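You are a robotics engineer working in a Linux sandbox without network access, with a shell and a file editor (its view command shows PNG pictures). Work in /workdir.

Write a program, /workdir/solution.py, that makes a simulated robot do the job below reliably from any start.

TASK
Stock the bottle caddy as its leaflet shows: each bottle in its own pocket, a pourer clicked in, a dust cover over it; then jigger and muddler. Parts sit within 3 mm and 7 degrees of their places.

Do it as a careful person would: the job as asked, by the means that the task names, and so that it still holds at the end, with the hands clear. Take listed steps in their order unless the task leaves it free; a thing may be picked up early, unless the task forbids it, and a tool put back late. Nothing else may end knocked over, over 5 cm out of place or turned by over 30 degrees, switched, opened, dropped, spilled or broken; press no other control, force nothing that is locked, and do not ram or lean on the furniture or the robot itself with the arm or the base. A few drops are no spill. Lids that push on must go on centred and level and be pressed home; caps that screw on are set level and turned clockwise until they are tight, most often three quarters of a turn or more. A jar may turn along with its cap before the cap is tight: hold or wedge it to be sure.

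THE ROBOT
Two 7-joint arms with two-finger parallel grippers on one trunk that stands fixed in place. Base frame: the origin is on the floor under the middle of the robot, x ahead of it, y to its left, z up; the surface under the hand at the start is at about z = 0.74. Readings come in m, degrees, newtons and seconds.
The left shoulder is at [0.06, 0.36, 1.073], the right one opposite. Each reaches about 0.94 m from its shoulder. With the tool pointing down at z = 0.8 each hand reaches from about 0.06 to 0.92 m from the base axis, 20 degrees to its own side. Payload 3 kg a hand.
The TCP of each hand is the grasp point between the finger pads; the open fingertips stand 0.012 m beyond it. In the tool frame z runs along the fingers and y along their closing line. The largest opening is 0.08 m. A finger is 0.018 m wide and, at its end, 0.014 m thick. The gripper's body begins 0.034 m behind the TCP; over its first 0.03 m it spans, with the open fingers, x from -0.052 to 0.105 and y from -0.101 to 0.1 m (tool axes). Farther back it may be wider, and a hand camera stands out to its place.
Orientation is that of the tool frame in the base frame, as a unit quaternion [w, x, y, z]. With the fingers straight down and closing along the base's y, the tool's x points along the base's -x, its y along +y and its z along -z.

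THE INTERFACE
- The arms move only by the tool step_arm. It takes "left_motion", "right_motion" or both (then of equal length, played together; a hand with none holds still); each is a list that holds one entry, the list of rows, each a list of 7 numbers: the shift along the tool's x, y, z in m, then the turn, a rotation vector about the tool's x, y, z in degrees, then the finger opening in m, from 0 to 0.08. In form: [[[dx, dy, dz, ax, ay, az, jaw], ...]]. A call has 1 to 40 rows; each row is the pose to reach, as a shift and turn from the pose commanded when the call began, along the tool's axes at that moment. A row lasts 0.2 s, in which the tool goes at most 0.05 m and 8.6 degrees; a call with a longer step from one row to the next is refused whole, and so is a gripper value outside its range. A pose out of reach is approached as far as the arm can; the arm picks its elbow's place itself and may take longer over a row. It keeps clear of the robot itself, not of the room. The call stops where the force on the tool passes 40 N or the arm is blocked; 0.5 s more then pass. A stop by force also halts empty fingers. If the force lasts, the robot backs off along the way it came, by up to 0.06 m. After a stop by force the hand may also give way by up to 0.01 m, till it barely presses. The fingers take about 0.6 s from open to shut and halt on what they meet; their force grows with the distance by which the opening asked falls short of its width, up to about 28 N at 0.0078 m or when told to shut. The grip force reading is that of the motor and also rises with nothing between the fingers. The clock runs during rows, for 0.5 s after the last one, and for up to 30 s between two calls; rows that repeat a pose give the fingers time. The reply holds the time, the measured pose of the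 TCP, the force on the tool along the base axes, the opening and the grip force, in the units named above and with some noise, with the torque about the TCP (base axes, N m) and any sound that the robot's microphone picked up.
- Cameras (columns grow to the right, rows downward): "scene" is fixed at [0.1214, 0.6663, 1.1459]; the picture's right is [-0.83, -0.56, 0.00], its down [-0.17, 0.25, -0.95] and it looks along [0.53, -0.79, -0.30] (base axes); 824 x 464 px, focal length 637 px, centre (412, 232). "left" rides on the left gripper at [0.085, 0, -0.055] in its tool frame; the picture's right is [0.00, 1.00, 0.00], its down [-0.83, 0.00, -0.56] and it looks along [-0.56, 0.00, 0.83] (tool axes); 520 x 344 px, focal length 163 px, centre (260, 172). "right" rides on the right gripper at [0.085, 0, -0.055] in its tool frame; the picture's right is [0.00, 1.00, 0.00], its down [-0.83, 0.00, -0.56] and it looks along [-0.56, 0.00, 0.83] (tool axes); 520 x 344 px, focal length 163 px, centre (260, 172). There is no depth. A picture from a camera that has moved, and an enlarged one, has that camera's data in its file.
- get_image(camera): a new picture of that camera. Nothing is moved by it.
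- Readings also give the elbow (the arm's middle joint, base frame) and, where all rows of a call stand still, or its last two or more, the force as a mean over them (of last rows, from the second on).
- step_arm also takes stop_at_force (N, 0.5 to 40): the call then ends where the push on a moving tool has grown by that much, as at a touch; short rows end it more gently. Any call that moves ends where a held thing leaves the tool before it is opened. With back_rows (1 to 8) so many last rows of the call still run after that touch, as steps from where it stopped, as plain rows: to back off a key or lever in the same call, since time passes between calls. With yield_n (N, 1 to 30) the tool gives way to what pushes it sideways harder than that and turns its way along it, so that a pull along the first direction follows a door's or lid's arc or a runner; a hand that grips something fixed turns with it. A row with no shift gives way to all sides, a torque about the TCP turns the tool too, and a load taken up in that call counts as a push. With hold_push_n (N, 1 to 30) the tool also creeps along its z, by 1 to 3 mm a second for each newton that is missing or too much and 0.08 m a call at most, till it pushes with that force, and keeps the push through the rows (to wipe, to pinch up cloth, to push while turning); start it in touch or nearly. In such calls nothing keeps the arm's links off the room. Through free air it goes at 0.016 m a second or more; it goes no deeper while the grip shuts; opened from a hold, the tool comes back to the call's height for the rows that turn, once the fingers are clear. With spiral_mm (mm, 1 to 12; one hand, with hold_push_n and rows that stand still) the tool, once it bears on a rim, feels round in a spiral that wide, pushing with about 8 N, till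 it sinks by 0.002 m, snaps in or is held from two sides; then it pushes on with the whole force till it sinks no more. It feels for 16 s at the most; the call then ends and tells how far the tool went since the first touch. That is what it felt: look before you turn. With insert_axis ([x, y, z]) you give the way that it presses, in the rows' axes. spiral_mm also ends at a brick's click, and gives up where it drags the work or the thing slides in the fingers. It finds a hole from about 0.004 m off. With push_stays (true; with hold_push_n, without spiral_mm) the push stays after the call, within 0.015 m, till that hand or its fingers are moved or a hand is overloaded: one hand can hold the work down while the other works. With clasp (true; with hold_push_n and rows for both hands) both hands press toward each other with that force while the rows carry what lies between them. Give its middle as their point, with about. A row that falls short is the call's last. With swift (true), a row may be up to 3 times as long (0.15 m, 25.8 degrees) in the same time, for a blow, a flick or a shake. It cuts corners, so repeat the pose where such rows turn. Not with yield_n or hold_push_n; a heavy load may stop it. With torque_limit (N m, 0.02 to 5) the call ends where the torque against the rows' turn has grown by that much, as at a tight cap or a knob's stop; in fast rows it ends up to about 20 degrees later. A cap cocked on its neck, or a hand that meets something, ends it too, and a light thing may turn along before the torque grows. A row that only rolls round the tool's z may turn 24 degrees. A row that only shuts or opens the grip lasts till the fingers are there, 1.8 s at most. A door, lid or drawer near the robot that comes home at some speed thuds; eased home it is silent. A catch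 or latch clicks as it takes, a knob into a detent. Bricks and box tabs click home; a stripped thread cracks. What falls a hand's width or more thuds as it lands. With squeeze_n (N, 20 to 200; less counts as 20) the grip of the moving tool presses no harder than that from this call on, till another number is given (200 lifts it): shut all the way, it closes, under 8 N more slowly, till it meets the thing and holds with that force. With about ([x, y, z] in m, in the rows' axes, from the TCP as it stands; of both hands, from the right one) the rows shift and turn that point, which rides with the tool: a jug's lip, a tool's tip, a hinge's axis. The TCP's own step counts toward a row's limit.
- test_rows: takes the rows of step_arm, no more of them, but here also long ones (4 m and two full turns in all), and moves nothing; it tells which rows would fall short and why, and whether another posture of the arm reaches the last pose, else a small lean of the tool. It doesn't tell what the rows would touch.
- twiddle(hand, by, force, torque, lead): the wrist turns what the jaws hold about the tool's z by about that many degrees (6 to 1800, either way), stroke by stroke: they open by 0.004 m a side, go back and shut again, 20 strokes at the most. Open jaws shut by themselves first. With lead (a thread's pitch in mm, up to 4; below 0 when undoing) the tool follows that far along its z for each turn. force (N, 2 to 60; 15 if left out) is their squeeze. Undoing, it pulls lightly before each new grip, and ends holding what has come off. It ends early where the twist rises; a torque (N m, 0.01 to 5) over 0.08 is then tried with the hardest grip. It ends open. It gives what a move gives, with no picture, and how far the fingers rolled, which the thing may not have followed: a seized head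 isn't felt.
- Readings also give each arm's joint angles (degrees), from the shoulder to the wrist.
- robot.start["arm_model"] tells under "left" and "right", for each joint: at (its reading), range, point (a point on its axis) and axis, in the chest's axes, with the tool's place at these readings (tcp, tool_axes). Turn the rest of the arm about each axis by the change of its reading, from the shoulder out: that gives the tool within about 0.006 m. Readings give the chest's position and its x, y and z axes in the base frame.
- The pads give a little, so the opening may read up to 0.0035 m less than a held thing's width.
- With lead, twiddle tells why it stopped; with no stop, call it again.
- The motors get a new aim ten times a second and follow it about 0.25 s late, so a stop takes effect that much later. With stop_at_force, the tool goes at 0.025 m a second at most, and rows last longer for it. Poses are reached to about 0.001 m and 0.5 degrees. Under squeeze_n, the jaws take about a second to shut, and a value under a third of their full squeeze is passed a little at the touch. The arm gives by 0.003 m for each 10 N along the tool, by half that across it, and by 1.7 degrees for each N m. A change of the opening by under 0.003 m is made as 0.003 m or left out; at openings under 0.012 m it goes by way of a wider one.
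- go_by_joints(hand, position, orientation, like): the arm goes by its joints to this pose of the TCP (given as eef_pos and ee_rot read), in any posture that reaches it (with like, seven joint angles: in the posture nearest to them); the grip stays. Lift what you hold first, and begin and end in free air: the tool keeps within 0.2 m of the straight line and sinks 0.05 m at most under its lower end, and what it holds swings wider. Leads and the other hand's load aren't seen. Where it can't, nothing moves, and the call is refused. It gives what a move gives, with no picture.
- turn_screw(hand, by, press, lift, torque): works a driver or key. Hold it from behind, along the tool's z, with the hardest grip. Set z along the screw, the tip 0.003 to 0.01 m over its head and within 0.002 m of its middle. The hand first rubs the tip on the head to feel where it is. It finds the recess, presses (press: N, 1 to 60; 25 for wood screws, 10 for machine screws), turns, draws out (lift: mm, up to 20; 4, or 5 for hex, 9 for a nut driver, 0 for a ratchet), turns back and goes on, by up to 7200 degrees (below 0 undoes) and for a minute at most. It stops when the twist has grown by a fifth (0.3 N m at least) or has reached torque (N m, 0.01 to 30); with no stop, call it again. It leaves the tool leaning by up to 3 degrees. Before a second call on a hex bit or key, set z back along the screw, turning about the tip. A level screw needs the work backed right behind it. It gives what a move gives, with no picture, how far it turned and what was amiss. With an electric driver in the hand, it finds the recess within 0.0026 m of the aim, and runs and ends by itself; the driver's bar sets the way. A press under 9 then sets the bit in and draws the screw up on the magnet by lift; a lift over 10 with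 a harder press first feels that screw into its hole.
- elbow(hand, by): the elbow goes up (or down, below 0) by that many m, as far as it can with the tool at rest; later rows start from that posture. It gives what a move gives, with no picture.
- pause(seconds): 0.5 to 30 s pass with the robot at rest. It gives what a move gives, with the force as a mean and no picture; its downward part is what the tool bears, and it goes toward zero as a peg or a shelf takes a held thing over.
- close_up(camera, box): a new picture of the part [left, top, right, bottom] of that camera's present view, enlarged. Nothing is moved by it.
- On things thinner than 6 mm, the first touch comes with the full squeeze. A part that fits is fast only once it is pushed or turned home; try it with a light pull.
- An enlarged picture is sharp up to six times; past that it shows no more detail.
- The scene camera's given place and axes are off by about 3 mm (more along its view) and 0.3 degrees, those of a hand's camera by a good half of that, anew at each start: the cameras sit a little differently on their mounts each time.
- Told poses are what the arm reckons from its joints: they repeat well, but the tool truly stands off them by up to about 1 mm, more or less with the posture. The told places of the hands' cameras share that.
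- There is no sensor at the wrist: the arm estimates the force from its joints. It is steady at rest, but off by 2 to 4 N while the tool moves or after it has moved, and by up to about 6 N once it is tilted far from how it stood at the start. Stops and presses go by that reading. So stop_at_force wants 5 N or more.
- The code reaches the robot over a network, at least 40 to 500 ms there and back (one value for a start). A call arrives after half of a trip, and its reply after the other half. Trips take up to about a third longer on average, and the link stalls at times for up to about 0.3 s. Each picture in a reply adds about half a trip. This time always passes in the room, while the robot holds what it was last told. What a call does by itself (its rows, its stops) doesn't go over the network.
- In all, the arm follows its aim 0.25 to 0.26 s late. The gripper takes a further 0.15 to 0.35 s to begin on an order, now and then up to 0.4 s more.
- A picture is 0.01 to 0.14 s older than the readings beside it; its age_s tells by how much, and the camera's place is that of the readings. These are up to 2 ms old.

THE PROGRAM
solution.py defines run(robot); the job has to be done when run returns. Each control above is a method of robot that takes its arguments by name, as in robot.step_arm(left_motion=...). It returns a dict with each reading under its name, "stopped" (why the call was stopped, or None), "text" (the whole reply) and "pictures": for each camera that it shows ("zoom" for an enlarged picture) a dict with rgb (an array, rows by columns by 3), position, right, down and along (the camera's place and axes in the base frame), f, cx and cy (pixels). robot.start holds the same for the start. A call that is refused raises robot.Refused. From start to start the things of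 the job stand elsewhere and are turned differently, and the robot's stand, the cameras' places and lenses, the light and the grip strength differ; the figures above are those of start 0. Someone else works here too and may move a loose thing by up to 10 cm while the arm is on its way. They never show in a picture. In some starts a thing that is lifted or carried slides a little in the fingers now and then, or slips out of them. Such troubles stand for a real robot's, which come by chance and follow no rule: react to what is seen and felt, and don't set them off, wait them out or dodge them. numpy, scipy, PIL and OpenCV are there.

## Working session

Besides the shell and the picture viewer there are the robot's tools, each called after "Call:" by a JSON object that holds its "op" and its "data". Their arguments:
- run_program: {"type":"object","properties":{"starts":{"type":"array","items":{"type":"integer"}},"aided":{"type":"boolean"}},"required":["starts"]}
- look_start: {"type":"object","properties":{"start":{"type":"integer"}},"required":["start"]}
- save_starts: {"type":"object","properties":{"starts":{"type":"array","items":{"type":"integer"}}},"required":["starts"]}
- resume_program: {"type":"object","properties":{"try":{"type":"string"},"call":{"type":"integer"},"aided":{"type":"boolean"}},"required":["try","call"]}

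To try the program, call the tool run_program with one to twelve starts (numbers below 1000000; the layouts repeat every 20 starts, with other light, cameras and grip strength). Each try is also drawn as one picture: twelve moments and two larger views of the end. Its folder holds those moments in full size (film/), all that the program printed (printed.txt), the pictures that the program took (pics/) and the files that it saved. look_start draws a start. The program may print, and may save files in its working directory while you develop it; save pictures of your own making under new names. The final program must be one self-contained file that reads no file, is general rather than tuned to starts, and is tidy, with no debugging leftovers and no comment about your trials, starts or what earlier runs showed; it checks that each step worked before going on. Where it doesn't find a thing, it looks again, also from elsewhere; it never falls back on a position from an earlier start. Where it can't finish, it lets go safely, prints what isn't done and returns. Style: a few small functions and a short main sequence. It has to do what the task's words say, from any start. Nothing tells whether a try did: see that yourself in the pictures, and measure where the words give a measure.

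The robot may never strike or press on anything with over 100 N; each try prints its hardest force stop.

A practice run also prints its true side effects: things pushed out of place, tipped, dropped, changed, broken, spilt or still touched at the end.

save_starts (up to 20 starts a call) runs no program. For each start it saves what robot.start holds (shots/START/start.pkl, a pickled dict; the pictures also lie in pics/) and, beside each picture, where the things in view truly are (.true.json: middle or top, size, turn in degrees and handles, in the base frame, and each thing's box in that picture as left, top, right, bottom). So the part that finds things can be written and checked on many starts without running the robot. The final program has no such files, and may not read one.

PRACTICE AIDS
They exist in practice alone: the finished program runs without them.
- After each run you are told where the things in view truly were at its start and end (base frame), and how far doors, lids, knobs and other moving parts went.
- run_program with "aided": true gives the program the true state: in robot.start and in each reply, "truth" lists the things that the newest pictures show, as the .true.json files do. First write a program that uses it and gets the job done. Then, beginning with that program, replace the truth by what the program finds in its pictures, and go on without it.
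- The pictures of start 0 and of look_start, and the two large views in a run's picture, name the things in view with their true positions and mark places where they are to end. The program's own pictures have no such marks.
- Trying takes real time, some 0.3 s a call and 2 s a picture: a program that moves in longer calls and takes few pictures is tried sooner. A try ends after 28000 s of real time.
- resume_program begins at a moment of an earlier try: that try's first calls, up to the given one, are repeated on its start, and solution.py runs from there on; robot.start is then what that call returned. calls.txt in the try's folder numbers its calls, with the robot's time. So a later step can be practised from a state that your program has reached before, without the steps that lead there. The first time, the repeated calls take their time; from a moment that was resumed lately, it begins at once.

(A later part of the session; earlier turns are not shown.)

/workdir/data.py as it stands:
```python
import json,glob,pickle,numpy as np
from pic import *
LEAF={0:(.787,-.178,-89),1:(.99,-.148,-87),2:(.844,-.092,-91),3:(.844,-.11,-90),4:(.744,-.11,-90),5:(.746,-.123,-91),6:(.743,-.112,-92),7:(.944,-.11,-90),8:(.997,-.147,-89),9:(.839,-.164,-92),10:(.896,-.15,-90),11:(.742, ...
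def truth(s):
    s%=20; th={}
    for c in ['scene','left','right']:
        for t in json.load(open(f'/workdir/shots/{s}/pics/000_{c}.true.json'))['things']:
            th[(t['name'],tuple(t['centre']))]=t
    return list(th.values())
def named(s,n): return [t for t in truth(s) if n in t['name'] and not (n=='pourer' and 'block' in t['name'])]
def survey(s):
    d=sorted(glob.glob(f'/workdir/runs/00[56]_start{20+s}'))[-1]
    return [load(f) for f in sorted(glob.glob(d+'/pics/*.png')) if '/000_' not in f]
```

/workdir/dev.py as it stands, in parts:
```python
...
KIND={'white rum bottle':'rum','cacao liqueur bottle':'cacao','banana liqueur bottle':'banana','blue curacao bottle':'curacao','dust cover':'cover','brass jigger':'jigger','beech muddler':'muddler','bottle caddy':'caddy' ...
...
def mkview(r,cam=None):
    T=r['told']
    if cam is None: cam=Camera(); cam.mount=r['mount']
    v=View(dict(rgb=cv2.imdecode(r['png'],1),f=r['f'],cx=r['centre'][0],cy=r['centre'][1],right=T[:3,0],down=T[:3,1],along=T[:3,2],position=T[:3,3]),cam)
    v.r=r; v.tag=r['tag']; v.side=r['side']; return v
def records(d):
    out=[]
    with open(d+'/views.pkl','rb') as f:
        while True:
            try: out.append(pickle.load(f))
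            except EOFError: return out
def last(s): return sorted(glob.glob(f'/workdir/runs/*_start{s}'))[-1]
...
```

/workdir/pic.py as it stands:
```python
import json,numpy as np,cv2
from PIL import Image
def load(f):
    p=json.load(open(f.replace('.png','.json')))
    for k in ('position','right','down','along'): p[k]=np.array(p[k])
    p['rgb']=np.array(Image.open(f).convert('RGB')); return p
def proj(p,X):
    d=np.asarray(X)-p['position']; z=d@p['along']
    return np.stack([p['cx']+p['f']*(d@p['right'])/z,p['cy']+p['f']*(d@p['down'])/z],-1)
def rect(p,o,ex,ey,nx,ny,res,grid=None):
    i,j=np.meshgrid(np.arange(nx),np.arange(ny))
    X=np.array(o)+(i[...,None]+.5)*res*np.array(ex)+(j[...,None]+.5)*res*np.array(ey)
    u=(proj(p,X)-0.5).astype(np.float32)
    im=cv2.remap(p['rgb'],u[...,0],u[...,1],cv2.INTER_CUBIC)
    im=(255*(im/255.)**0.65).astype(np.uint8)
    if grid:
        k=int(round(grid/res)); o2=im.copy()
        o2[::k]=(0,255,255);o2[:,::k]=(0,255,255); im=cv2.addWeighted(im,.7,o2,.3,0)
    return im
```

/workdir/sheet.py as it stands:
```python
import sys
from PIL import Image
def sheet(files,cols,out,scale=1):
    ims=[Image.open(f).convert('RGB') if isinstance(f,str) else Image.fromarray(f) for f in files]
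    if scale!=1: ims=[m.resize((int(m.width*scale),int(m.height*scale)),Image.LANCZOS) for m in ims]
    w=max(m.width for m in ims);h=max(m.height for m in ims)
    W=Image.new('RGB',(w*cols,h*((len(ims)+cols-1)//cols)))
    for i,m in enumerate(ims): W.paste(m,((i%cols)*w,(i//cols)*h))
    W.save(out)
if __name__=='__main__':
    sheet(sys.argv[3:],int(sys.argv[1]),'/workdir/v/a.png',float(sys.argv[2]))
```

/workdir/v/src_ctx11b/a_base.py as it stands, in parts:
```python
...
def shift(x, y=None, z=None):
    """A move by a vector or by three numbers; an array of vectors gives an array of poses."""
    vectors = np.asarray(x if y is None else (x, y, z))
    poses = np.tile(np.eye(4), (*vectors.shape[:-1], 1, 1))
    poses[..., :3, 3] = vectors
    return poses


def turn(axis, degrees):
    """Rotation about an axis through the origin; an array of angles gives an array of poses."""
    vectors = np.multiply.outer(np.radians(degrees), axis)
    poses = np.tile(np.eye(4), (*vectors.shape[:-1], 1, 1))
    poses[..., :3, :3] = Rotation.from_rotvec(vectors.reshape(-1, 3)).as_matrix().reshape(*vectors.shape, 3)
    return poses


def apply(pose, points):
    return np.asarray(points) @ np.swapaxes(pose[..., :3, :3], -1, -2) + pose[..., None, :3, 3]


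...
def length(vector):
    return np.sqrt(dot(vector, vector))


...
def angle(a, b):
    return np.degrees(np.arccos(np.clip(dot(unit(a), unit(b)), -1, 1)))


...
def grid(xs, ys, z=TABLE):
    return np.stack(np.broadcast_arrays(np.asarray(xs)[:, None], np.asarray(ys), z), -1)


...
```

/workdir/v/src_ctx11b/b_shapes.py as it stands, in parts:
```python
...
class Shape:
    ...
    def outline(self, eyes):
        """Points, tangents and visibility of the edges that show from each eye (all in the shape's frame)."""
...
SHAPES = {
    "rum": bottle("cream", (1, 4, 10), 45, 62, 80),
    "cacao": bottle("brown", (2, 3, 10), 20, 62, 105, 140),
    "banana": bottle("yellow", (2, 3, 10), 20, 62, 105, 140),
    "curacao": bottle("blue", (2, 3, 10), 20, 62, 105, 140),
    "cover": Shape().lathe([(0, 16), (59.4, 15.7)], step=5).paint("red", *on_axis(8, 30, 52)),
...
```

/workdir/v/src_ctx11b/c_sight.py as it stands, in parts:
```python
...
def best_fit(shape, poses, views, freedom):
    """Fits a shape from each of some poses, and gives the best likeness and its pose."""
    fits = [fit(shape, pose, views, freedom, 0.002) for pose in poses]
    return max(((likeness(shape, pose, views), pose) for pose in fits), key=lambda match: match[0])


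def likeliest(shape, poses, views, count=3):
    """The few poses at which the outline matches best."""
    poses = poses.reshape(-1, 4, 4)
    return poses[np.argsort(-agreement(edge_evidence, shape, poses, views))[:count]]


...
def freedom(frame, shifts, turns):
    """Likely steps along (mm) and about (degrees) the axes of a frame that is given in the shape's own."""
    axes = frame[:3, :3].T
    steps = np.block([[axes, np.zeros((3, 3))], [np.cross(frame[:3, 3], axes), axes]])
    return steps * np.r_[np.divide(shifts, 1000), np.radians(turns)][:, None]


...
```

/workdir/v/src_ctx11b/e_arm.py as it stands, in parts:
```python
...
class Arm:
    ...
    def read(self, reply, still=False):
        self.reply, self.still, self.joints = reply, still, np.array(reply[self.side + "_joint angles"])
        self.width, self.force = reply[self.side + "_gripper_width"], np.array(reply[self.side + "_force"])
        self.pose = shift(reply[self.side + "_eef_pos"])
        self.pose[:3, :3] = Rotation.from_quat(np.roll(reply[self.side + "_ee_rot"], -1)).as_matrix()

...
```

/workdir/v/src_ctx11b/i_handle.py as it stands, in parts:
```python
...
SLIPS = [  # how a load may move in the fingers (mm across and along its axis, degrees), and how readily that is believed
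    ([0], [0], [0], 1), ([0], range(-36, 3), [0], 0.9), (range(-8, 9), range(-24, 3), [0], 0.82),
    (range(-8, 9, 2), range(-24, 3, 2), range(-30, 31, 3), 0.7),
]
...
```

Call:
{"op": "run_program", "data": {"starts": [309,310,311,312,313,316], "aided": true}}

```text
start 309: the program ran to its end; ended at 1275 s after 726 calls; force stops 0; side effects: none; picture: runs/042_start309/film.png
truly, at the start (base frame, m): bottle caddy middle [0.641, -0.209, 0.765], turned -88.0 degrees; white rum bottle middle [0.529, 0.119, 0.82], turned -129.0 degrees; dust cover middle [0.506, -0.522, 0.77], turned -114.0 degrees; cacao liqueur bottle middle [0.631, 0.142, 0.82], turned 89.0 degrees; dust cover middle [0.516, -0.258, 0.77], turned -7.0 degrees; banana liqueur bottle middle [0.712, 0.148, 0.82], turned 85.0 degrees; dust cover middle [0.565, -0.569, 0.77], turned -162.0 degrees; blue curacao bottle middle [0.634, 0.04, 0.82], turned 10.0 degrees; dust cover middle [0.516, -0.194, 0.77], turned 161.0 degrees; brass jigger middle [0.436, -0.283, 0.777], turned -60.0 degrees; beech muddler middle [0.695, -0.465, 0.817], turned -90.0 degrees; pourer middle [0.48, -0.383, 0.752], turned 54.0 degrees; pourer middle [0.531, -0.396, 0.752], turned 95.0 degrees; pourer middle [0.42, -0.411, 0.752], turned 65.0 degrees; pourer middle [0.715, -0.572, 0.752], turned 121.0 degrees; cream charger middle [0.55, 0.23, 0.782], turned -90.0 degrees
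truly, at the end (base frame, m): bottle caddy middle [0.641, -0.209, 0.765], turned -88.0 degrees; white rum bottle middle [0.676, -0.096, 0.836], turned -127.0 degrees; dust cover middle [0.676, -0.096, 0.946], turned -69.0 degrees; cacao liqueur bottle middle [0.679, -0.171, 0.836], turned 106.0 degrees; dust cover middle [0.683, -0.319, 0.946], turned -127.0 degrees; banana liqueur bottle middle [0.681, -0.245, 0.836], turned 177.0 degrees; dust cover middle [0.679, -0.171, 0.946], turned -12.0 degrees; blue curacao bottle middle [0.683, -0.319, 0.836], turned 11.0 degrees; dust cover middle [0.681, -0.245, 0.946], turned -154.0 degrees; brass jigger middle [0.595, -0.137, 0.793], turned 92.0 degrees; beech muddler middle [0.598, -0.283, 0.824], turned -88.0 degrees; pourer middle [0.681, -0.245, 0.931], turned -86.0 degrees; pourer middle [0.679, -0.171, 0.931], turned -87.0 degrees; pourer middle [0.676, -0.096, 0.931], turned -87.0 degrees; red nozzle middle [0.49, 0.46, 0.751], turned -90.0 degrees

start 310: the program ran to its end; ended at 1428 s after 819 calls; force stops 0; side effects: none; picture: runs/042_start310/film.png
truly, at the start (base frame, m): bottle caddy middle [0.692, -0.16, 0.765], turned -90.0 degrees; white rum bottle middle [0.567, 0.042, 0.82], turned 46.0 degrees; dust cover middle [0.479, -0.283, 0.77], turned 92.0 degrees; cacao liqueur bottle middle [0.71, 0.053, 0.82], turned 70.0 degrees; dust cover middle [0.529, -0.459, 0.77], turned 116.0 degrees; banana liqueur bottle middle [0.566, -0.187, 0.82], turned -20.0 degrees; dust cover middle [0.539, -0.088, 0.77], turned 72.0 degrees; blue curacao bottle middle [0.695, 0.168, 0.82], turned 77.0 degrees; dust cover middle [0.652, -0.53, 0.77], turned 151.0 degrees; brass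 jigger middle [0.572, 0.131, 0.777], turned -68.0 degrees; beech muddler middle [0.744, -0.407, 0.817], turned -78.0 degrees; pourer middle [0.473, -0.522, 0.752], turned 94.0 degrees; pourer middle [0.541, -0.35, 0.752], turned -58.0 degrees; pourer middle [0.738, -0.498, 0.752], turned 143.0 degrees; pourer middle [0.58, -0.277, 0.752], turned 1.0 degrees; cream charger middle [0.56, 0.28, 0.782], turned -90.0 degrees
truly, at the end (base frame, m): bottle caddy middle [0.692, -0.16, 0.765], turned -90.0 degrees; white rum bottle middle [0.731, -0.049, 0.836], turned 47.0 degrees; dust cover middle [0.731, -0.197, 0.946], turned 167.0 degrees; cacao liqueur bottle middle [0.731, -0.123, 0.836], turned 175.0 degrees; dust cover middle [0.73, -0.124, 0.946], turned 117.0 degrees; banana liqueur bottle middle [0.731, -0.197, 0.836], turned -20.0 degrees; dust cover middle [0.73, -0.048, 0.946], turned 30.0 degrees; blue curacao bottle middle [0.731, -0.271, 0.836], turned 76.0 degrees; dust cover middle [0.731, -0.271, 0.946], turned -104.0 degrees; brass jigger middle [0.647, -0.086, 0.793], turned -68.0 degrees; beech muddler middle [0.647, -0.233, 0.824], turned -123.0 degrees; pourer middle [0.731, -0.197, 0.931], turned -88.0 degrees; pourer middle [0.731, -0.049, 0.931], turned -89.0 degrees; pourer middle [0.731, -0.271, 0.931], turned -88.0 degrees; pourer middle [0.731, -0.123, 0.931], turned -89.0 degrees

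start 311: the program ran to its end; ended at 1468 s after 801 calls; force stops 0; side effects: none; picture: runs/042_start311/film.png
truly, at the start (base frame, m): bottle caddy middle [0.527, -0.103, 0.765], turned -85.0 degrees; white rum bottle middle [0.404, 0.217, 0.82], turned -67.0 degrees; dust cover middle [0.412, 0.132, 0.77], turned 172.0 degrees; cacao liqueur bottle middle [0.496, 0.182, 0.82], turned -63.0 degrees; dust cover middle [0.645, -0.368, 0.77], turned 38.0 degrees; banana liqueur bottle middle [0.587, 0.136, 0.82], turned -179.0 degrees; dust cover middle [0.352, -0.134, 0.77], turned 37.0 degrees; blue curacao bottle middle [0.495, 0.104, 0.82], turned -74.0 degrees; dust cover middle [0.528, -0.465, 0.77], turned 53.0 degrees; brass jigger middle [0.388, 0.024, 0.777], turned 147.0 degrees; beech muddler middle [0.578, -0.361, 0.817], turned -86.0 degrees; pourer middle [0.323, -0.037, 0.752], turned 121.0 degrees; pourer middle [0.326, -0.313, 0.752], turned 77.0 degrees; pourer middle [0.396, -0.397, 0.752], turned 31.0 degrees; pourer middle [0.343, -0.438, 0.752], turned 101.0 degrees; pourer drying block middle [0.518, -0.365, 0.76], turned -86.0 degrees
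truly, at the end (base frame, m): bottle caddy middle [0.527, -0.103, 0.765], turned -85.0 degrees; white rum bottle middle [0.556, 0.011, 0.836], turned -63.0 degrees; dust cover middle [0.562, -0.063, 0.946], turned -83.0 degrees; cacao liqueur bottle middle [0.562, -0.063, 0.836], turned -3.0 degrees; dust cover middle [0.574, -0.211, 0.946], turned -53.0 degrees; banana liqueur bottle middle [0.569, -0.136, 0.836], turned -130.0 degrees; dust cover middle [0.556, 0.011, 0.946], turned -23.0 degrees; blue curacao bottle middle [0.574, -0.211, 0.836], turned -70.0 degrees; dust cover middle [0.568, -0.136, 0.946], turned -97.0 degrees; brass jigger middle [0.476, -0.033, 0.793], turned 149.0 degrees; beech muddler middle [0.488, -0.181, 0.824], turned -80.0 degrees; pourer middle [0.556, 0.011, 0.931], turned -85.0 degrees; pourer middle [0.569, -0.136, 0.931], turned -85.0 degrees; charger sleeve middle [0.4, 0.42, 0.77], turned -90.0 degrees; white nozzle middle [0.39, 0.495, 0.751], turned -90.0 degrees; red nozzle middle [0.39, 0.56, 0.751], turned -90.0 degrees

start 312: the program ran to its end; ended at 1492 s after 839 calls; force stops 0; side effects: none; picture: runs/042_start312/film.png
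truly, at the start (base frame, m): bottle caddy middle [0.599, -0.074, 0.765], turned -91.0 degrees; white rum bottle middle [0.701, 0.237, 0.82], turned 82.0 degrees; dust cover middle [0.439, -0.374, 0.77], turned 72.0 degrees; cacao liqueur bottle middle [0.482, 0.115, 0.82], turned 180.0 degrees; dust cover middle [0.716, -0.146, 0.77], turned 88.0 degrees; banana liqueur bottle middle [0.535, 0.241, 0.82], turned -32.0 degrees; dust cover middle [0.526, -0.462, 0.77], turned -102.0 degrees; blue curacao bottle middle [0.669, 0.149, 0.82], turned -163.0 degrees; dust cover middle [0.461, -0.153, 0.77], turned -133.0 degrees; brass jigger middle [0.456, 0.019, 0.777], turned 63.0 degrees; beech muddler middle [0.688, -0.348, 0.817], turned -86.0 degrees; pourer middle [0.674, -0.469, 0.752], turned -75.0 degrees; pourer middle [0.657, -0.266, 0.75], turned 138.0 degrees; pourer middle [0.592, -0.448, 0.752], turned 92.0 degrees; pourer middle [0.521, -0.31, 0.752], turned 66.0 degrees; pourer drying block middle [0.628, -0.352, 0.76], turned -86.0 degrees
truly, at the end (base frame, m): bottle caddy middle [0.599, -0.074, 0.765], turned -91.0 degrees; white rum bottle middle [0.639, 0.037, 0.836], turned -39.0 degrees; dust cover middle [0.636, -0.185, 0.946], turned -18.0 degrees; cacao liqueur bottle middle [0.637, -0.038, 0.836], turned 179.0 degrees; dust cover middle [0.638, -0.038, 0.946], turned 44.0 degrees; banana liqueur bottle middle [0.637, -0.111, 0.836], turned -34.0 degrees; dust cover middle [0.637, -0.111, 0.946], turned 32.0 degrees; blue curacao bottle middle [0.637, -0.186, 0.836], turned -101.0 degrees; dust cover middle [0.64, 0.037, 0.946], turned -179.0 degrees; brass jigger middle [0.555, 0.001, 0.793], turned 68.0 degrees; beech muddler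 middle [0.553, -0.147, 0.824], turned -87.0 degrees; pourer middle [0.639, 0.037, 0.931], turned -90.0 degrees; pourer middle [0.637, -0.111, 0.931], turned -90.0 degrees; pourer middle [0.637, -0.186, 0.931], turned -90.0 degrees; pourer middle [0.637, -0.038, 0.931], turned -91.0 degrees; charger sleeve middle [0.5, 0.42, 0.77], turned -90.0 degrees

start 313: the program ran to its end; ended at 1508 s after 755 calls; force stops 0; side effects: none; picture: runs/042_start313/film.png
truly, at the start (base frame, m): bottle caddy middle [0.683, -0.107, 0.765], turned -91.0 degrees; white rum bottle middle [0.617, 0.175, 0.82], turned 14.0 degrees; dust cover middle [0.563, -0.183, 0.77], turned 177.0 degrees; cacao liqueur bottle middle [0.53, 0.18, 0.82], turned -92.0 degrees; dust cover middle [0.542, -0.03, 0.77], turned -179.0 degrees; banana liqueur bottle middle [0.819, 0.202, 0.82], turned -37.0 degrees; dust cover middle [0.537, -0.424, 0.77], turned -144.0 degrees; blue curacao bottle middle [0.534, -0.108, 0.82], turned 22.0 degrees; dust cover middle [0.626, -0.483, 0.77], turned -54.0 degrees; brass jigger middle [0.538, 0.055, 0.777], turned -29.0 degrees; beech muddler middle [0.748, -0.346, 0.817], turned -90.0 degrees; pourer middle [0.462, -0.244, 0.752], turned -49.0 degrees; pourer middle [0.602, -0.294, 0.754], turned -135.0 degrees; pourer middle [0.782, -0.427, 0.75], turned -28.0 degrees; pourer middle [0.463, -0.411, 0.752], turned 88.0 degrees; pourer drying block middle [0.688, -0.346, 0.76], turned -90.0 degrees
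truly, at the end (base frame, m): bottle caddy middle [0.683, -0.107, 0.765], turned -91.0 degrees; white rum bottle middle [0.725, 0.003, 0.836], turned -107.0 degrees; dust cover middle [0.725, 0.002, 0.946], turned 42.0 degrees; cacao liqueur bottle middle [0.723, -0.072, 0.836], turned -92.0 degrees; dust cover middle [0.723, -0.072, 0.946], turned 90.0 degrees; banana liqueur bottle middle [0.721, -0.145, 0.836], turned -83.0 degrees; dust cover middle [0.721, -0.145, 0.946], turned -21.0 degrees; blue curacao bottle middle [0.72, -0.219, 0.836], turned 21.0 degrees; dust cover middle [0.719, -0.219, 0.946], turned 145.0 degrees; brass jigger middle [0.639, -0.032, 0.793], turned -34.0 degrees; beech muddler middle [0.636, -0.181, 0.824], turned -137.0 degrees; pourer middle [0.725, 0.003, 0.931], turned -90.0 degrees; pourer middle [0.723, -0.072, 0.931], turned -87.0 degrees; pourer middle [0.72, -0.219, 0.931], turned -90.0 degrees

start 316: the program ran to its end; ended at 1590 s after 840 calls; force stops 0; side effects: none; picture: runs/042_start316/film.png
truly, at the start (base frame, m): bottle caddy middle [0.642, -0.11, 0.765], turned -90.0 degrees; white rum bottle middle [0.557, 0.261, 0.82], turned -177.0 degrees; dust cover middle [0.51, -0.26, 0.77], turned 175.0 degrees; cacao liqueur bottle middle [0.464, -0.062, 0.82], turned 96.0 degrees; dust cover middle [0.563, -0.446, 0.77], turned 167.0 degrees; banana liqueur bottle middle [0.694, 0.117, 0.82], turned -85.0 degrees; dust cover middle [0.44, -0.167, 0.77], turned 139.0 degrees; blue curacao bottle middle [0.842, 0.171, 0.82], turned 112.0 degrees; dust cover middle [0.446, -0.266, 0.77], turned -89.0 degrees; brass jigger middle [0.517, 0.185, 0.777], turned 29.0 degrees; beech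 muddler middle [0.694, -0.35, 0.817], turned -95.0 degrees; pourer middle [0.519, -0.143, 0.752], turned 163.0 degrees; pourer middle [0.747, -0.373, 0.752], turned -52.0 degrees; pourer middle [0.463, -0.451, 0.752], turned 89.0 degrees; pourer middle [0.503, -0.35, 0.753], turned 133.0 degrees; pourer drying block middle [0.635, -0.345, 0.76], turned -95.0 degrees
truly, at the end (base frame, m): bottle caddy middle [0.642, -0.11, 0.765], turned -90.0 degrees; white rum bottle middle [0.681, 0.001, 0.836], turned 64.0 degrees; dust cover middle [0.68, -0.074, 0.946], turned -125.0 degrees; cacao liqueur bottle middle [0.68, -0.074, 0.836], turned 96.0 degrees; dust cover middle [0.68, 0.002, 0.946], turned -59.0 degrees; banana liqueur bottle middle [0.681, -0.148, 0.836], turned -70.0 degrees; dust cover middle [0.68, -0.147, 0.946], turned 154.0 degrees; blue curacao bottle middle [0.68, -0.221, 0.836], turned 113.0 degrees; dust cover middle [0.68, -0.22, 0.946], turned -150.0 degrees; brass jigger middle [0.597, -0.036, 0.793], turned 32.0 degrees; beech muddler middle [0.598, -0.184, 0.824], turned -125.0 degrees; pourer middle [0.681, 0.001, 0.931], turned -88.0 degrees; pourer middle [0.68, -0.221, 0.931], turned -86.0 degrees; pourer middle [0.681, -0.148, 0.931], turned -87.0 degrees; charger sleeve middle [0.5, 0.42, 0.77], turned -90.0 degrees; white nozzle middle [0.49, 0.495, 0.751], turned -90.0 degrees
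```

```bash
cd /workdir && python3 sum.py 42 | cut -c1-330 | head -150
```

```text
313: caR0 cuR0 ruL0 baL15 poR45,r0,r0* poR15,r0,r0* (pouw25)R1 poL30,r0,r0* (pouw29)R15 poL30,r0,r0* coL0 coR0 coR0
     MOVED 613 dust cover [ 0.54 -0.325 0.77 ] by 99 tilt 0
     spot 0.22 e[-2.1 -98.4 -0.3] tilt0.0/0 coR0 coR15 jiR15 muR0
     END calls 755 clock 1507.7 real 1489 MB 547
309: ?po27/27/ ruR0 caR0 cuR0 baR15 (pouw25)R0 poR45,r0,r0* (pouw29)R15 poR45,r0,r0* poR30,r0,r0* poR30,r0,r0* coR0 coR0 coR0 coR0 jiL15 muR0
     END calls 726 clock 1275.2 real 1338 MB 538
310: ?po16/21/ ?po17/23/ baR0 ruR0 cuR15
     load 0.24 e[1.6 0.9 0.6] tilt9.2/9 slid [-0.6 0.4 4.8] [ 0. -9.3 -0. ] caR0 poR15,r0,r0* poL30,r0,r0* (pouw25)R0
     MOVED 376 pourer [0.659 0.136 0.753] by 45 tilt 90 poL30
     recaddy 0.11 e[-1.2 0.2 -0.0] tilt0.0/0,r0,r0* (pouw9+)R15 SLIPthe
     MOVED 487 pourer [0.691 0.225 0.762] by 95 tilt 129
     MOVED 488 pourer [0.642 0.193 0.753] by 59 tilt 90 ?po1x/- (pouw29)L0 poR30,r0,r0* coR0
     load 0.29 e[0.6 -0.8 0.1] tilt0.3/1 slid [-0.3 -0.2 14.3] [ 0. -0. -0.] coR0 coR0 coR15 jiR15 muR0
     END calls 819 clock 1427.8 real 1458 MB 550
316: ?po5x/- ?po2x/- ?po2x/- ?po5x/- ?po20/21/ caR0 ruL0
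     load 0.24 e[-0.4 0.4 0.1] tilt0.3/0 slid [0.3 0.1 5.3] [-0. 0. 0.] baR15 cuL30 (pouw19)L15 poR30,r0,r0* (pouw29)R0 poL45
     load 0.22 e[-4.3 -1.3 -0.2] tilt0.1/1 yaw15/168 slid [-0. -0.2 0.3] [-0. 0. -0.]
     lower 11.3 F [-0. -1. -1.] stop
     load 0.23 e[-4.3 -1.4 -0.9] tilt0.1/1 yaw15/168 slid [-0.2 0. 0.2] [ 0. -0. 0.]
     lower 11.3 F [ 1. -1. -1.] stop
     load 0.23 e[-4.0 -0.8 -0.9] tilt0.1/3 yaw15/168 slid [-0.2 0. 0.1] [-0. -0. -0.],r0,r0* (pouw39)R15 poL45,r0,r0* (pouw19)R15 poR15,r0* coR0 coR0 coR0 coR15 jiR15 muR0
     END calls 840 clock 1590.4 real 1648 MB 541
312: (covw32)R0
     MOVED 103 dust cover [0.581 0.152 0.77 ] by 327 tilt 0 caR0 baL0 cuR15 ruL0 poR15,r0,r0* (pouw39)L15 poL30,r0,r0* (pouw25)R1 poL30,r0,r0* (pouw29)R15 (pouw19)L15 poL15,r0,r0* coL0 coR0 coR0 coR30 jiR15 muR0
     END calls 839 clock 1491.9 real 1543 MB 545
311: ruR0 cuR0 caR0 baR0 (pouw39)L30 poL30,r0,r0* (pouw25)R15 poL15
     recaddy 0.12 e[-0.3 -0.7 -0.0] tilt0.0/0,r0,r0* (pouw39)R30 poR30,r0,r0* (pouw39)R30 poR15,r0,r0* coL0 coR0 coR0 coR15 jiR0 muR0
     END calls 801 clock 1467.7 real 1482 MB 541
```

```bash
cd /workdir && grep -n -B8 -A16 "e\[-4.3 -1.3" runs/042_start316/log.txt | cut -c1-200; grep -n -B4 -A12 "MOVED 613" runs/042_start313/log.txt | cut -c1-200; cat epi.py t46.py
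```

```text
89-  MOVED 382 pourer [ 0.465 -0.449  0.753] by 3 tilt 90
90-    closed 24.7/29
91-    draw in 0.1 [0.087 0.033 0.   ]
92-  MOVED 392 pourer [0.639 0.16  0.752] by 2 tilt 90
93-    spot 0.28 e[0.5 -0.1 1.2] tilt90.0/90 yaw-173/97
94-#397 t755 STOCK pourer [0.603 0.155] left cost2.7 w25 tilt45
95-    spot 0.31 e[0.1 -0.3 1.5] tilt90.0/90 yaw-173/97
96-    closed 23.8/25
97:    load 0.22 e[-4.3 -1.3 -0.2] tilt0.1/1 yaw15/168 slid [-0.  -0.2  0.3] [-0.  0. -0.]
98-    recaddy 0.29 e[-0.5 -0.8 -0.0] tilt0.0/0
99-    lower 11.3 F [-0. -1. -1.] stop
100-    load 0.23 e[-4.3 -1.4 -0.9] tilt0.1/1 yaw15/168 slid [-0.2  0.   0.2] [ 0. -0.  0.]
101-    recaddy 0.29 e[-0.7 -0.6 -0.0] tilt0.0/0
102-    lower 11.3 F [ 1. -1. -1.] stop
103-    load 0.23 e[-4.0 -0.8 -0.9] tilt0.1/3 yaw15/168 slid [-0.2  0.   0.1] [-0. -0. -0.]
104-    recaddy 0.29 e[-0.7 -0.4 -0.0] tilt0.0/0
105-    spout 0.26 e[0.1 -0.2 -0.8] tilt0.0/0 yaw171/172
106-    pinch right 0.0 98.9 98.9
107-    closed 7.7/8
108-    spout 0.28 e[-0.4 -0.0 1.2] tilt0.0/0 yaw-91/-89
109-    pinch right 0.0 1.0 1.0
110-    closed 7.7/8
111-  ! 477 step_arm  heard: snap
112-    press -6.4 F [-2. -1.  1.] stop
113-    spout 0.30 e[0.1 -0.1 0.7] tilt0.0/0 yaw-90/-88
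116-    load 0.37 e[0.9 0.6 -0.0] tilt0.2/0 slid [-0.1 -0.1 -0.3] [ 0.  0. -0.]
117-    recaddy 0.24 e[1.0 -0.1 -0.0] tilt0.0/0
118-    spot 0.39 e[-0.0 0.4 0.3] tilt0.2/0
119-#605 t1220 STOCK cover [ 0.538 -0.423] right cost1.0 w32 tilt0
120:  MOVED 613 dust cover [ 0.54  -0.325  0.77 ] by 99 tilt 0
121-    spot 0.22 e[-2.1 -98.4 -0.3] tilt0.0/0
122-  see cover 0.45 MB 547
123-#633 t1260 STOCK cover [ 0.541 -0.325] right cost1.0 w32 tilt0
124-    spot 0.42 e[0.6 0.2 -0.3] tilt0.0/0
125-    closed 32.3/32
126-    draw in 0.1 [0.061 0.    0.   ]
127-    load 0.34 e[-0.7 1.0 -0.5] tilt0.1/0 slid [-0.3 -0.  -0.8] [-0. -0. -0.]
128-    recaddy 0.22 e[1.1 -0.2 -0.0] tilt0.0/0
129-    spot 0.42 e[0.5 -0.7 0.4] tilt0.3/0
130-#661 t1313 STOCK cover [ 0.627 -0.483] right cost1.6 w32 tilt15
131-    spot 0.39 e[0.8 -0.5 -0.3] tilt0.0/0
132-    closed 32.0/32
"""survey episodes with truth: python3 epi.py -> v/epi/*.pkl"""
exec(open('/workdir/dev.py').read())
import os
def pose_of(t):
    k=KIND[t['name']]; c=np.array(t['centre']); tilt=t.get('tilt',0)
    if k in('caddy','block'): return shift(c[0],c[1],TABLE)@turn(Z,t['yaw']+90)
    h={'pourer':.037}.get(k,SHAPES[k].cloud()[:,2].max()/2)
    return shift(c)@turn(Z,t['yaw'])@turn(Y,tilt)@shift(0,0,-h)
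def merged(R):
    out=[]
    for r in R[::-1]:
        for t in r['truth']:
            if t['name'] in KIND and t['name']!='caddy leaflet' and not any(o['name']==t['name'] and length(np.subtract(o['centre'],t['centre']))<.02 for o in out): out.append(t)
    return out
def episode(f):
    s,R,T=pickle.load(open(f,'rb')); b=Bench(FakeRobot(s))
    b.things=[Thing(k,P) for k,P in pickle.load(open(f'v/things{s%20}.pkl','rb')) if k in('table','leaflet','other leaflet')]
    for t in T:
        k=KIND[t['name']]; b.things.append(Thing('spout' if k=='pourer' and t['centre'][2]>.85 else k,pose_of(t)))
    mounts={r['side']:r['mount'] for r in R}
    V=[mkview({**r,'mount':mounts[r['side']]}) for r in R]
    for v in V: v.camera.cast=v.r['cast']
    return s,b,V,T
if __name__=='__main__':
    os.makedirs('v/epi',exist_ok=True)
    for d in sorted(glob.glob('runs/02[1238]_start*')+glob.glob('runs/029_start*')):
        if not os.path.exists(d+'/views.pkl'): continue
        R=records(d); s=int(d.split('start')[-1]); k=0
        cast={}; cy=pickle.load(open(f'v/things{s%20}.pkl','rb')); cy=dict(cy)['caddy'][:2,3]
        for r in R[:2]:
            v=mkview(r); v.balance(grid(cy[0]+np.arange(-.22,.1,.01),cy[1]+np.arange(-.35,.45,.01))); cast[r['side']]=v.camera.cast
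        for r in R: r['cast']=cast[r['side']]
        for tag,g in itertools.groupby(enumerate(R),lambda r:r[1]['tag']):
            g=list(g)
            if tag in('table','other leaflet') and len(g)>12 and g[0][1].get('truth'):
                later={r['side']:r['mount'] for r in R}
                G=[{**r,'mount':later.get(r['side'],r['mount'])} for _,r in g]; T=merged(G)
                P=[t for t in T if t['name']=='pourer' and .745<t['centre'][2]<.85]
                if P and k<3: pickle.dump((s,G,T),open(f'v/epi/{s}_{k}.pkl','wb')); print(s,k,len(G),[t['tilt'] for t in P],end='; ')
                k+=1
"""t46 start x y z [max] : crops of recorded views round a point"""
exec(open('dev.py').read())
R=records(last(int(sys.argv[1]))); c=np.array([float(x) for x in sys.argv[2:5]]); ims=[]
lo,hi=(int(x) for x in sys.argv[5:7])
for i,r in enumerate(R):
    if not lo<=r['n']<=hi: continue
    v=mkview(r); px,ins=v.project(c[None])
    if not ins[0]: continue
    s=v.f/length(c-v.pose[:3,3])*.075
    if s<25: continue
    im=cv2.getRectSubPix(v.rgb,(int(2*s),int(2*s)),tuple(map(float,px[0]))); im=cv2.resize(im,(240,240),interpolation=cv2.INTER_CUBIC)
    cv2.putText(im,'%d n%d %s'%(i,r['n'],r['side'][0]),(3,14),0,.5,(255,0,255),1); cv2.circle(im,(120,120),3,(0,255,0),1); ims.append(im)
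print(len(ims)); tile(ims[:24],6,240)
```

```bash
cd /workdir && cat dev.py && cat > t63.py <<'E'
"""t63 start lo hi : load views with the believed outline"""
exec(open('dev.py').read())
R=records(last(int(sys.argv[1]))); lo,hi=(int(x) for x in sys.argv[2:4]); ims=[]
for r in R:
    if not lo<=r['n']<=hi: continue
    v=mkview(r); im=v.rgb.copy()
    if r['load']:
        k,hold,e,l=r['load']; S=copy.copy(SHAPES[k]); S.edges,S.limbs=e,l; P=r['eef']@hold
        _,px,n,sp=(p[0] for p in v.outline(S,P[None]))
        im=cv2.resize(im,None,fx=2,fy=2,interpolation=cv2.INTER_CUBIC)
        for p in px[sp>0]: cv2.circle(im,tuple(int(round(2*c)) for c in p),1,(0,255,0),-1)
        T=[t for t in r['truth'] if KIND.get(t['name'])==k]; c=apply(P,[(0,0,.037)])[0]; t=min(T,key=lambda t:length(c-t['centre']))
        print(r['n'],r['f'],r['width'],'err tool',(1000*(c-t['centre'])@r['eef'][:3,:3]).round(1),'world',(1000*(c-t['centre'])).round(1),t.get('tilt'),t['yaw'], hold[:3,3].round(4))
    else: im=cv2.resize(im,None,fx=2,fy=2,interpolation=cv2.INTER_CUBIC); print(r['n'],'no load')
    ims.append(im)
ims=ims[:4]; ims+=[ims[0]*0]*(4-len(ims))
from PIL import Image
Image.fromarray(np.vstack([np.hstack(ims[:2]),np.hstack(ims[2:])])).resize((1560,1032)).save('v/t.png')
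E
grep -n "" runs/042_start316/calls.txt | sed -n 398,432p | cut -c1-150; python3 t63.py 316 404 424
```

```text
import glob,sys,time
for f in sorted(glob.glob('/workdir/src/[a-y]_*.py')): exec(compile(open(f).read(),f,'exec'))
from data import truth,named,survey,LEAF
from pic import load
from sheet import sheet
np.set_printoptions(precision=4,suppress=True,linewidth=200)
def overlay(view,items,scale=1,crop=None,gamma=.7):
    im=(255*(view.rgb/255.)**gamma).astype(np.uint8)
    im=cv2.resize(im,None,fx=scale,fy=scale,interpolation=cv2.INTER_CUBIC)
    allp=[]
    for shape,pose in items:
        _,px,n,w=[a[0] for a in view.outline(shape,pose[None])]
        for p,nn,ww in zip(px,n,w):
            if ww>0:
                t=nn[::-1]*(1,-1)*min(ww*.2,2)
                a,b=((p-t)*scale-.5)*16,((p+t)*scale-.5)*16
                cv2.line(im,tuple(a.astype(int)),tuple(b.astype(int)),(0,255,0),1,cv2.LINE_AA,4); allp.append(p*scale)
    if crop:
        if not allp: return np.zeros((crop,crop,3),np.uint8)
        allp=np.array(allp); c=(allp.min(0)+allp.max(0))/2
        im=cv2.getRectSubPix(im,(crop,crop),tuple(map(float,c)))
    return im
KIND={'white rum bottle':'rum','cacao liqueur bottle':'cacao','banana liqueur bottle':'banana','blue curacao bottle':'curacao','dust cover':'cover','brass jigger':'jigger','beech muddler':'muddler','bottle caddy':'caddy','pourer drying block':'block','pourer':'pourer','caddy leaflet':'leaflet'}
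def true_things(s):
    out=[]
    for t in truth(s):
        k=KIND.get(t['name'])
        if not k: continue
        c=np.array(t['centre'])
        if k in('caddy','block'): P=shift(c[0],c[1],TABLE)@turn(Z,t['yaw']+90)
        elif k=='pourer' or k=='leaflet': P=shift(c)
        else: P=shift(c[0],c[1],TABLE+(.01 if k=='muddler' else 0))
        out.append((k,P))
    return out
def views_of(s):
    cams={'L':Camera(),'R':Camera()}
    return [View(p,cams[h]) for p,h in zip(survey(s),'LRRRLLR')]
import pickle
def load_views(d,cams=None,own=False):
    cams=cams or {'left':Camera(),'right':Camera()}; out=[]
    with open(d+'/views.pkl','rb') as f:
        while True:
            try: r=pickle.load(f)
            except EOFError: break
            T=r['told'].copy(); T[:3,3]=apply(r['eef'],[(.085,0,-.055)])[0]
            cam=cams[r['side']]
            if own: cam=Camera(); cam.mount=r['mount']; cam.grey=r.get('grey')
            v=View(dict(rgb=cv2.imdecode(r['png'],1),f=r['f'],cx=r['centre'][0],cy=r['centre'][1],right=T[:3,0],down=T[:3,1],along=T[:3,2],position=T[:3,3]),cam)
            v.r=r; v.tag=r['tag']; v.side=r['side']; out.append(v)
    return out
def lying_at(x,y,z,yaw): return shift(x,y,z)@turn(Z,yaw)@turn(Y,90)
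class FakeRobot:
    def __init__(self,s): self.start=pickle.load(open(f'/workdir/shots/{s%20}/start.pkl','rb'))
def load_run(d):
    s=int(d.split('start')[-1]); b=Bench(FakeRobot(s))
    th,mounts=pickle.load(open(d+'/bench.pkl','rb'))
    b.things=[Thing(k,P) for k,P in th]
    V=[]
    with open(d+'/views.pkl','rb') as f:
        while True:
            try: r=pickle.load(f)
            except EOFError: break
            V.append(mkview(r,{a.side:a.camera for a in b.arms}[r['side']]))
    for a in b.arms: a.camera.mount=mounts[a.side]
    return s,b,V
def mkview(r,cam=None):
    T=r['told']
    if cam is None: cam=Camera(); cam.mount=r['mount']
    v=View(dict(rgb=cv2.imdecode(r['png'],1),f=r['f'],cx=r['centre'][0],cy=r['centre'][1],right=T[:3,0],down=T[:3,1],along=T[:3,2],position=T[:3,3]),cam)
    v.r=r; v.tag=r['tag']; v.side=r['side']; return v
def records(d):
    out=[]
    with open(d+'/views.pkl','rb') as f:
        while True:
            try: out.append(pickle.load(f))
            except EOFError: return out
def last(s): return sorted(glob.glob(f'/workdir/runs/*_start{s}'))[-1]
def tile(ims,cols,w=400,name='a'):
    ims=[cv2.resize(i,(w,int(w*i.shape[0]/i.shape[1])),interpolation=cv2.INTER_AREA) for i in ims]
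    ims+=[np.zeros_like(ims[0])]*(-len(ims)%cols)
    cv2.imwrite(f'/workdir/v/{name}.png',np.vstack([np.hstack(ims[i:i+cols]) for i in range(0,len(ims),cols)])[...,::-1])
398:398 758.0 s step_arm
399:399 759.6 s step_arm
400:400 762.2 s go_by_joints
401:401 764.7 s go_by_joints
402:402 767.3 s go_by_joints
403:403 769.6 s go_by_joints
404:404 773.2 s step_arm
405:405 774.4 s pause
406:406 774.6 s close_up
407:407 778.2 s step_arm
408:408 779.3 s pause
409:409 779.5 s close_up
410:410 781.1 s step_arm
411:411 784.0 s step_arm
412:412 785.7 s step_arm
413:413 787.8 s step_arm
414:414 791.5 s step_arm
415:415 793.5 s go_by_joints
416:416 795.3 s go_by_joints
417:417 800.0 s step_arm
418:418 801.2 s pause
419:419 801.3 s close_up
420:420 802.1 s close_up
421:421 803.1 s step_arm
422:422 806.1 s step_arm
423:423 807.7 s step_arm
424:424 809.0 s step_arm
425:425 810.3 s step_arm
426:426 811.4 s pause
427:427 811.6 s close_up
428:428 812.3 s close_up
429:429 813.4 s step_arm
430:430 815.7 s step_arm
431:431 817.1 s step_arm
432:432 818.4 s step_arm
406 no load
409 no load
419 273.9 0.0238 err tool [ 3.4  0.1 -3.4] world [-4.6 -1.1  0. ] 1 168.0 [0.017  0.     0.0226]
420 163.3 0.0238 err tool [ 3.3 -0.1 -3.1] world [-4.3 -1.3 -0.2] 1 168.0 [ 0.0169 -0.0002  0.023 ]
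```

View /workdir/v/t.png

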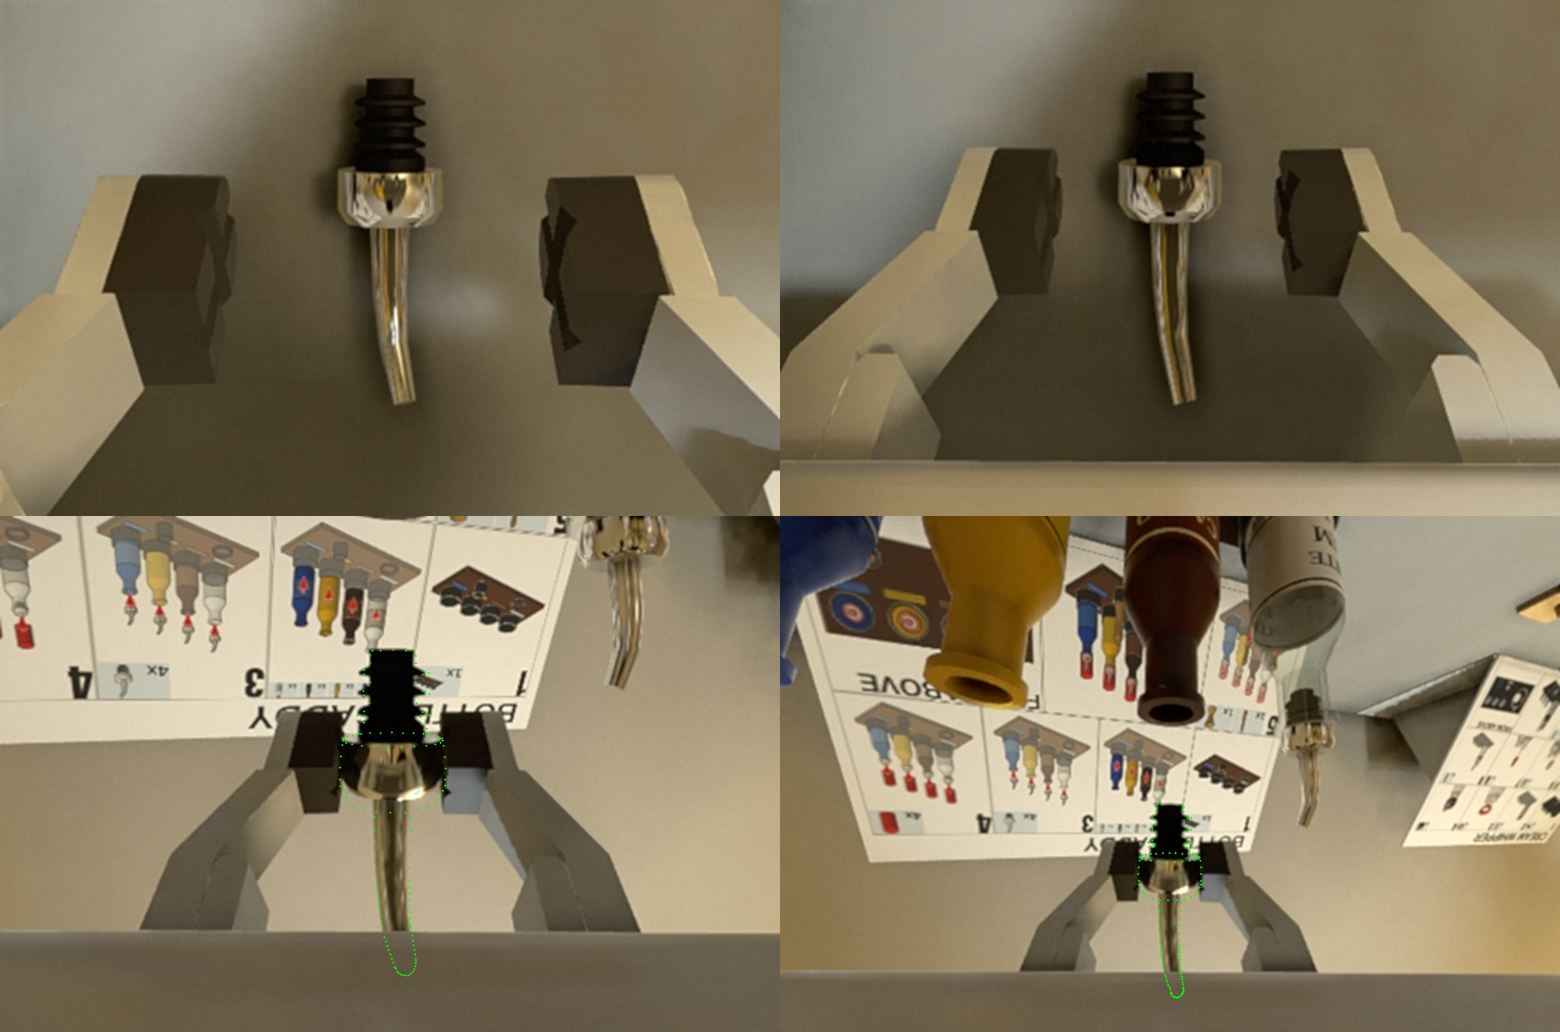

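```bash
cd /workdir && cat > t64.py <<'E'
"""scores of the slip hypotheses in recorded load views"""
exec(open('dev.py').read())
rows=[]
for d in sorted(glob.glob('runs/04[012]_start*')):
    if not os.path.exists(d+'/views.pkl') if (os:=__import__('os')) else 0: continue
    R=records(d); prev=None
    for r in R:
        first=r['load'] and r['tag']!='load' and r['load'][0]=='pourer' and r['f']>200 and r['eef'][2,3]>.9
        if not first: continue
        k,hold,e,l=r['load']; S=copy.copy(SHAPES[k]); S.edges,S.limbs=e,l; v=mkview(r); views=[v]; axis=hold[:3,2]; out=[]
        T=[t for t in r['truth'] if KIND.get(t['name'])==k]
        if not T: continue
        c=apply(r['eef']@hold,[(0,0,.037)])[0]; t=min(T,key=lambda t:length(c-t['centre']))
        sight = inv(hold) @ turn(Y, angle(np.array([.085,0,-.055]), X) - 90)
        for across, along, swivels, trust in SLIPS:
            slides = grid(across, along, 0).reshape(-1, 1, 3) @ [np.cross(Y, axis), axis, Y] / 1000
            poses = likeliest(S, r['eef'] @ shift(slides) @ turn(Y, swivels) @ hold, views)
            value, pose = best_fit(S, poses, views, freedom(sight, (1.5, 0.7, 0.4), (0, np.ptp(swivels) / 30, 0)))
            out+=[value,1000*length((apply(pose,[(0,0,.037)])[0]-t['centre'])[:2])]
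        rows.append(out)
        if max(out[1::2])>2.2: print(d[-3:],r['n'],np.round(out,2))
A=np.array(rows); print(len(A),'median err',np.median(A[:,1::2],0).round(2),'max',A[:,1::2].max(0).round(1))
pickle.dump(A,open('v/slips.pkl','wb'))
E
time python3 t64.py
```

```text
286 245 [0.21 0.68 0.21 0.68 0.22 3.26 0.22 2.95]
286 462 [0.18 2.5  0.19 2.83 0.19 2.94 0.21 2.42]
288 238 [0.2  0.86 0.21 1.19 0.21 1.92 0.25 6.15]
288 739 [0.21 1.38 0.21 2.   0.21 2.34 0.22 1.59]
295 350 [0.19 5.7  0.19 5.7  0.21 0.11 0.21 0.49]
295 358 [0.17 5.51 0.17 5.51 0.21 0.6  0.21 4.54]
295 466 [0.2  1.68 0.21 1.04 0.22 2.6  0.22 4.39]
298 315 [0.25 2.69 0.26 2.4  0.26 2.4  0.28 1.72]
300 239 [0.2  2.6  0.2  2.42 0.21 0.69 0.21 0.61]
301 300 [0.2  1.18 0.2  0.69 0.2  1.98 0.22 3.47]
302 211 [0.17 1.05 0.17 1.05 0.17 0.28 0.2  4.46]
302 547 [0.21 0.63 0.21 0.78 0.22 3.51 0.23 1.17]
304 224 [0.19 1.22 0.19 1.39 0.19 0.71 0.21 4.16]
304 372 [0.24 0.5  0.24 0.5  0.24 0.73 0.25 2.42]
304 473 [0.2  1.26 0.2  1.07 0.2  1.83 0.24 2.44]
305 216 [0.29 1.56 0.29 1.56 0.28 1.9  0.24 9.06]
305 320 [0.2  2.91 0.2  3.08 0.21 5.54 0.21 6.7 ]
305 420 [0.17 2.9  0.17 2.51 0.17 4.52 0.17 4.72]
305 549 [0.17 2.21 0.17 1.79 0.17 1.71 0.19 1.67]
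307 253 [0.24 1.35 0.24 1.35 0.24 1.83 0.24 5.5 ]
309 244 [0.21 1.32 0.21 1.32 0.21 2.01 0.2  8.38]
309 358 [0.26 1.11 0.26 0.94 0.26 1.85 0.23 6.12]
309 434 [0.2  1.55 0.2  1.02 0.2  0.72 0.23 3.34]
310 301 [0.17 0.69 0.17 1.03 0.17 0.55 0.21 2.26]
311 247 [0.18 0.23 0.18 0.15 0.18 0.77 0.2  3.05]
311 458 [0.16 1.18 0.16 0.82 0.16 1.56 0.17 2.55]
312 465 [0.2  1.94 0.2  1.94 0.2  0.33 0.2  3.6 ]
313 210 [0.18 0.82 0.19 0.66 0.19 1.76 0.18 6.24]
313 389 [0.19 0.66 0.19 0.46 0.19 1.03 0.19 4.81]
316 419 [0.22 4.53 0.22 4.53 0.26 1.18 0.26 3.55]
316 427 [0.23 4.52 0.23 4.52 0.27 2.18 0.27 1.6 ]
316 435 [0.23 4.04 0.23 4.04 0.28 2.6  0.28 3.6 ]
316 536 [0.22 0.36 0.22 0.34 0.22 0.34 0.19 3.42]
74 median err [1.1  1.01 1.04 1.29] max [5.7 5.7 5.5 9.1]
real	0m32.053s
user	0m29.555s
sys	0m2.554s
```

```bash
cd /workdir && sed -e "s/ and r\['load'\]\[0\]=='pourer' and r\['f'\]>200 and r\['eef'\]\[2,3\]>.9/ and r['tag'] not in ('spot','plan')/" -e "s/(0,0,.037)/(0,0,H)/g" -e "s/        T=\[t for/        H={'pourer':.037}.get(k,SHAPES[k].cloud()[:,2].max()\/2)\n        T=[t for/" -e "s/rows.append(out)/rows.append(out+[k=='pourer'])/" -e "/if max(out\[1::2\])>2.2/d" t64.py > t65.py && cat >> t65.py <<'E'
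for g in (1,0):
  B=A[A[:,-1]==g][:,:8]; print('pourer' if g else 'others',len(B))
  for t3 in (.82,.85,.87,.89,.92,.95):
    for t2 in (.9,.95):
      e=B[np.arange(len(B)),2*np.argmax(B[:,::2]*[1,t2,t3,.7],1)+1]; print('  ',t2,t3,e.mean().round(2),np.sort(e)[-7:].round(1))
E
time python3 t65.py
```

```text
247 median err [0.96 0.93 1.01 1.1 ] max [10.7  9.8  5.5  9.1]
pourer 74
   0.9 0.82 1.29 [2.6 2.7 2.9 2.9 4.5 4.5 5.7]
   0.95 0.82 1.29 [2.6 2.7 2.9 2.9 4.5 4.5 5.7]
   0.9 0.85 1.21 [2.5 2.6 2.6 2.7 2.9 2.9 5.7]
   0.95 0.85 1.21 [2.5 2.6 2.6 2.7 2.9 2.9 5.7]
   0.9 0.87 1.21 [2.5 2.6 2.6 2.7 2.9 2.9 5.7]
   0.95 0.87 1.21 [2.5 2.6 2.6 2.7 2.9 2.9 5.7]
   0.9 0.89 1.21 [2.5 2.6 2.6 2.7 2.9 2.9 5.7]
   0.95 0.89 1.21 [2.5 2.6 2.6 2.7 2.9 2.9 5.7]
   0.9 0.92 1.12 [2.2 2.5 2.6 2.6 2.7 2.9 2.9]
   0.95 0.92 1.12 [2.2 2.5 2.6 2.6 2.7 2.9 2.9]
   0.9 0.95 1.2 [2.6 2.6 2.7 2.9 2.9 3.3 3.5]
   0.95 0.95 1.2 [2.6 2.6 2.7 2.9 2.9 3.3 3.5]
others 173
   0.9 0.82 1.0 [2.  2.  2.1 2.1 2.4 2.5 2.6]
   0.95 0.82 0.99 [2.  2.  2.1 2.1 2.4 2.5 2.6]
   0.9 0.85 1.0 [2.  2.  2.1 2.1 2.4 2.5 2.6]
   0.95 0.85 0.99 [2.  2.  2.1 2.1 2.4 2.5 2.6]
   0.9 0.87 1.0 [2.  2.  2.1 2.1 2.4 2.5 2.6]
   0.95 0.87 0.99 [2.  2.  2.1 2.1 2.4 2.5 2.6]
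   0.9 0.89 1.0 [1.9 2.  2.  2.1 2.1 2.5 2.6]
   0.95 0.89 0.99 [2.  2.  2.1 2.1 2.4 2.5 2.6]
   0.9 0.92 1.0 [2.  2.  2.1 2.1 2.4 2.5 2.6]
   0.95 0.92 1.01 [2.  2.1 2.1 2.4 2.4 2.5 2.6]
   0.9 0.95 1.0 [2.  2.1 2.1 2.4 2.4 2.5 2.6]
   0.95 0.95 1.0 [2.  2.1 2.1 2.4 2.4 2.5 2.6]
real	1m7.800s
user	1m5.896s
sys	0m2.412s
```

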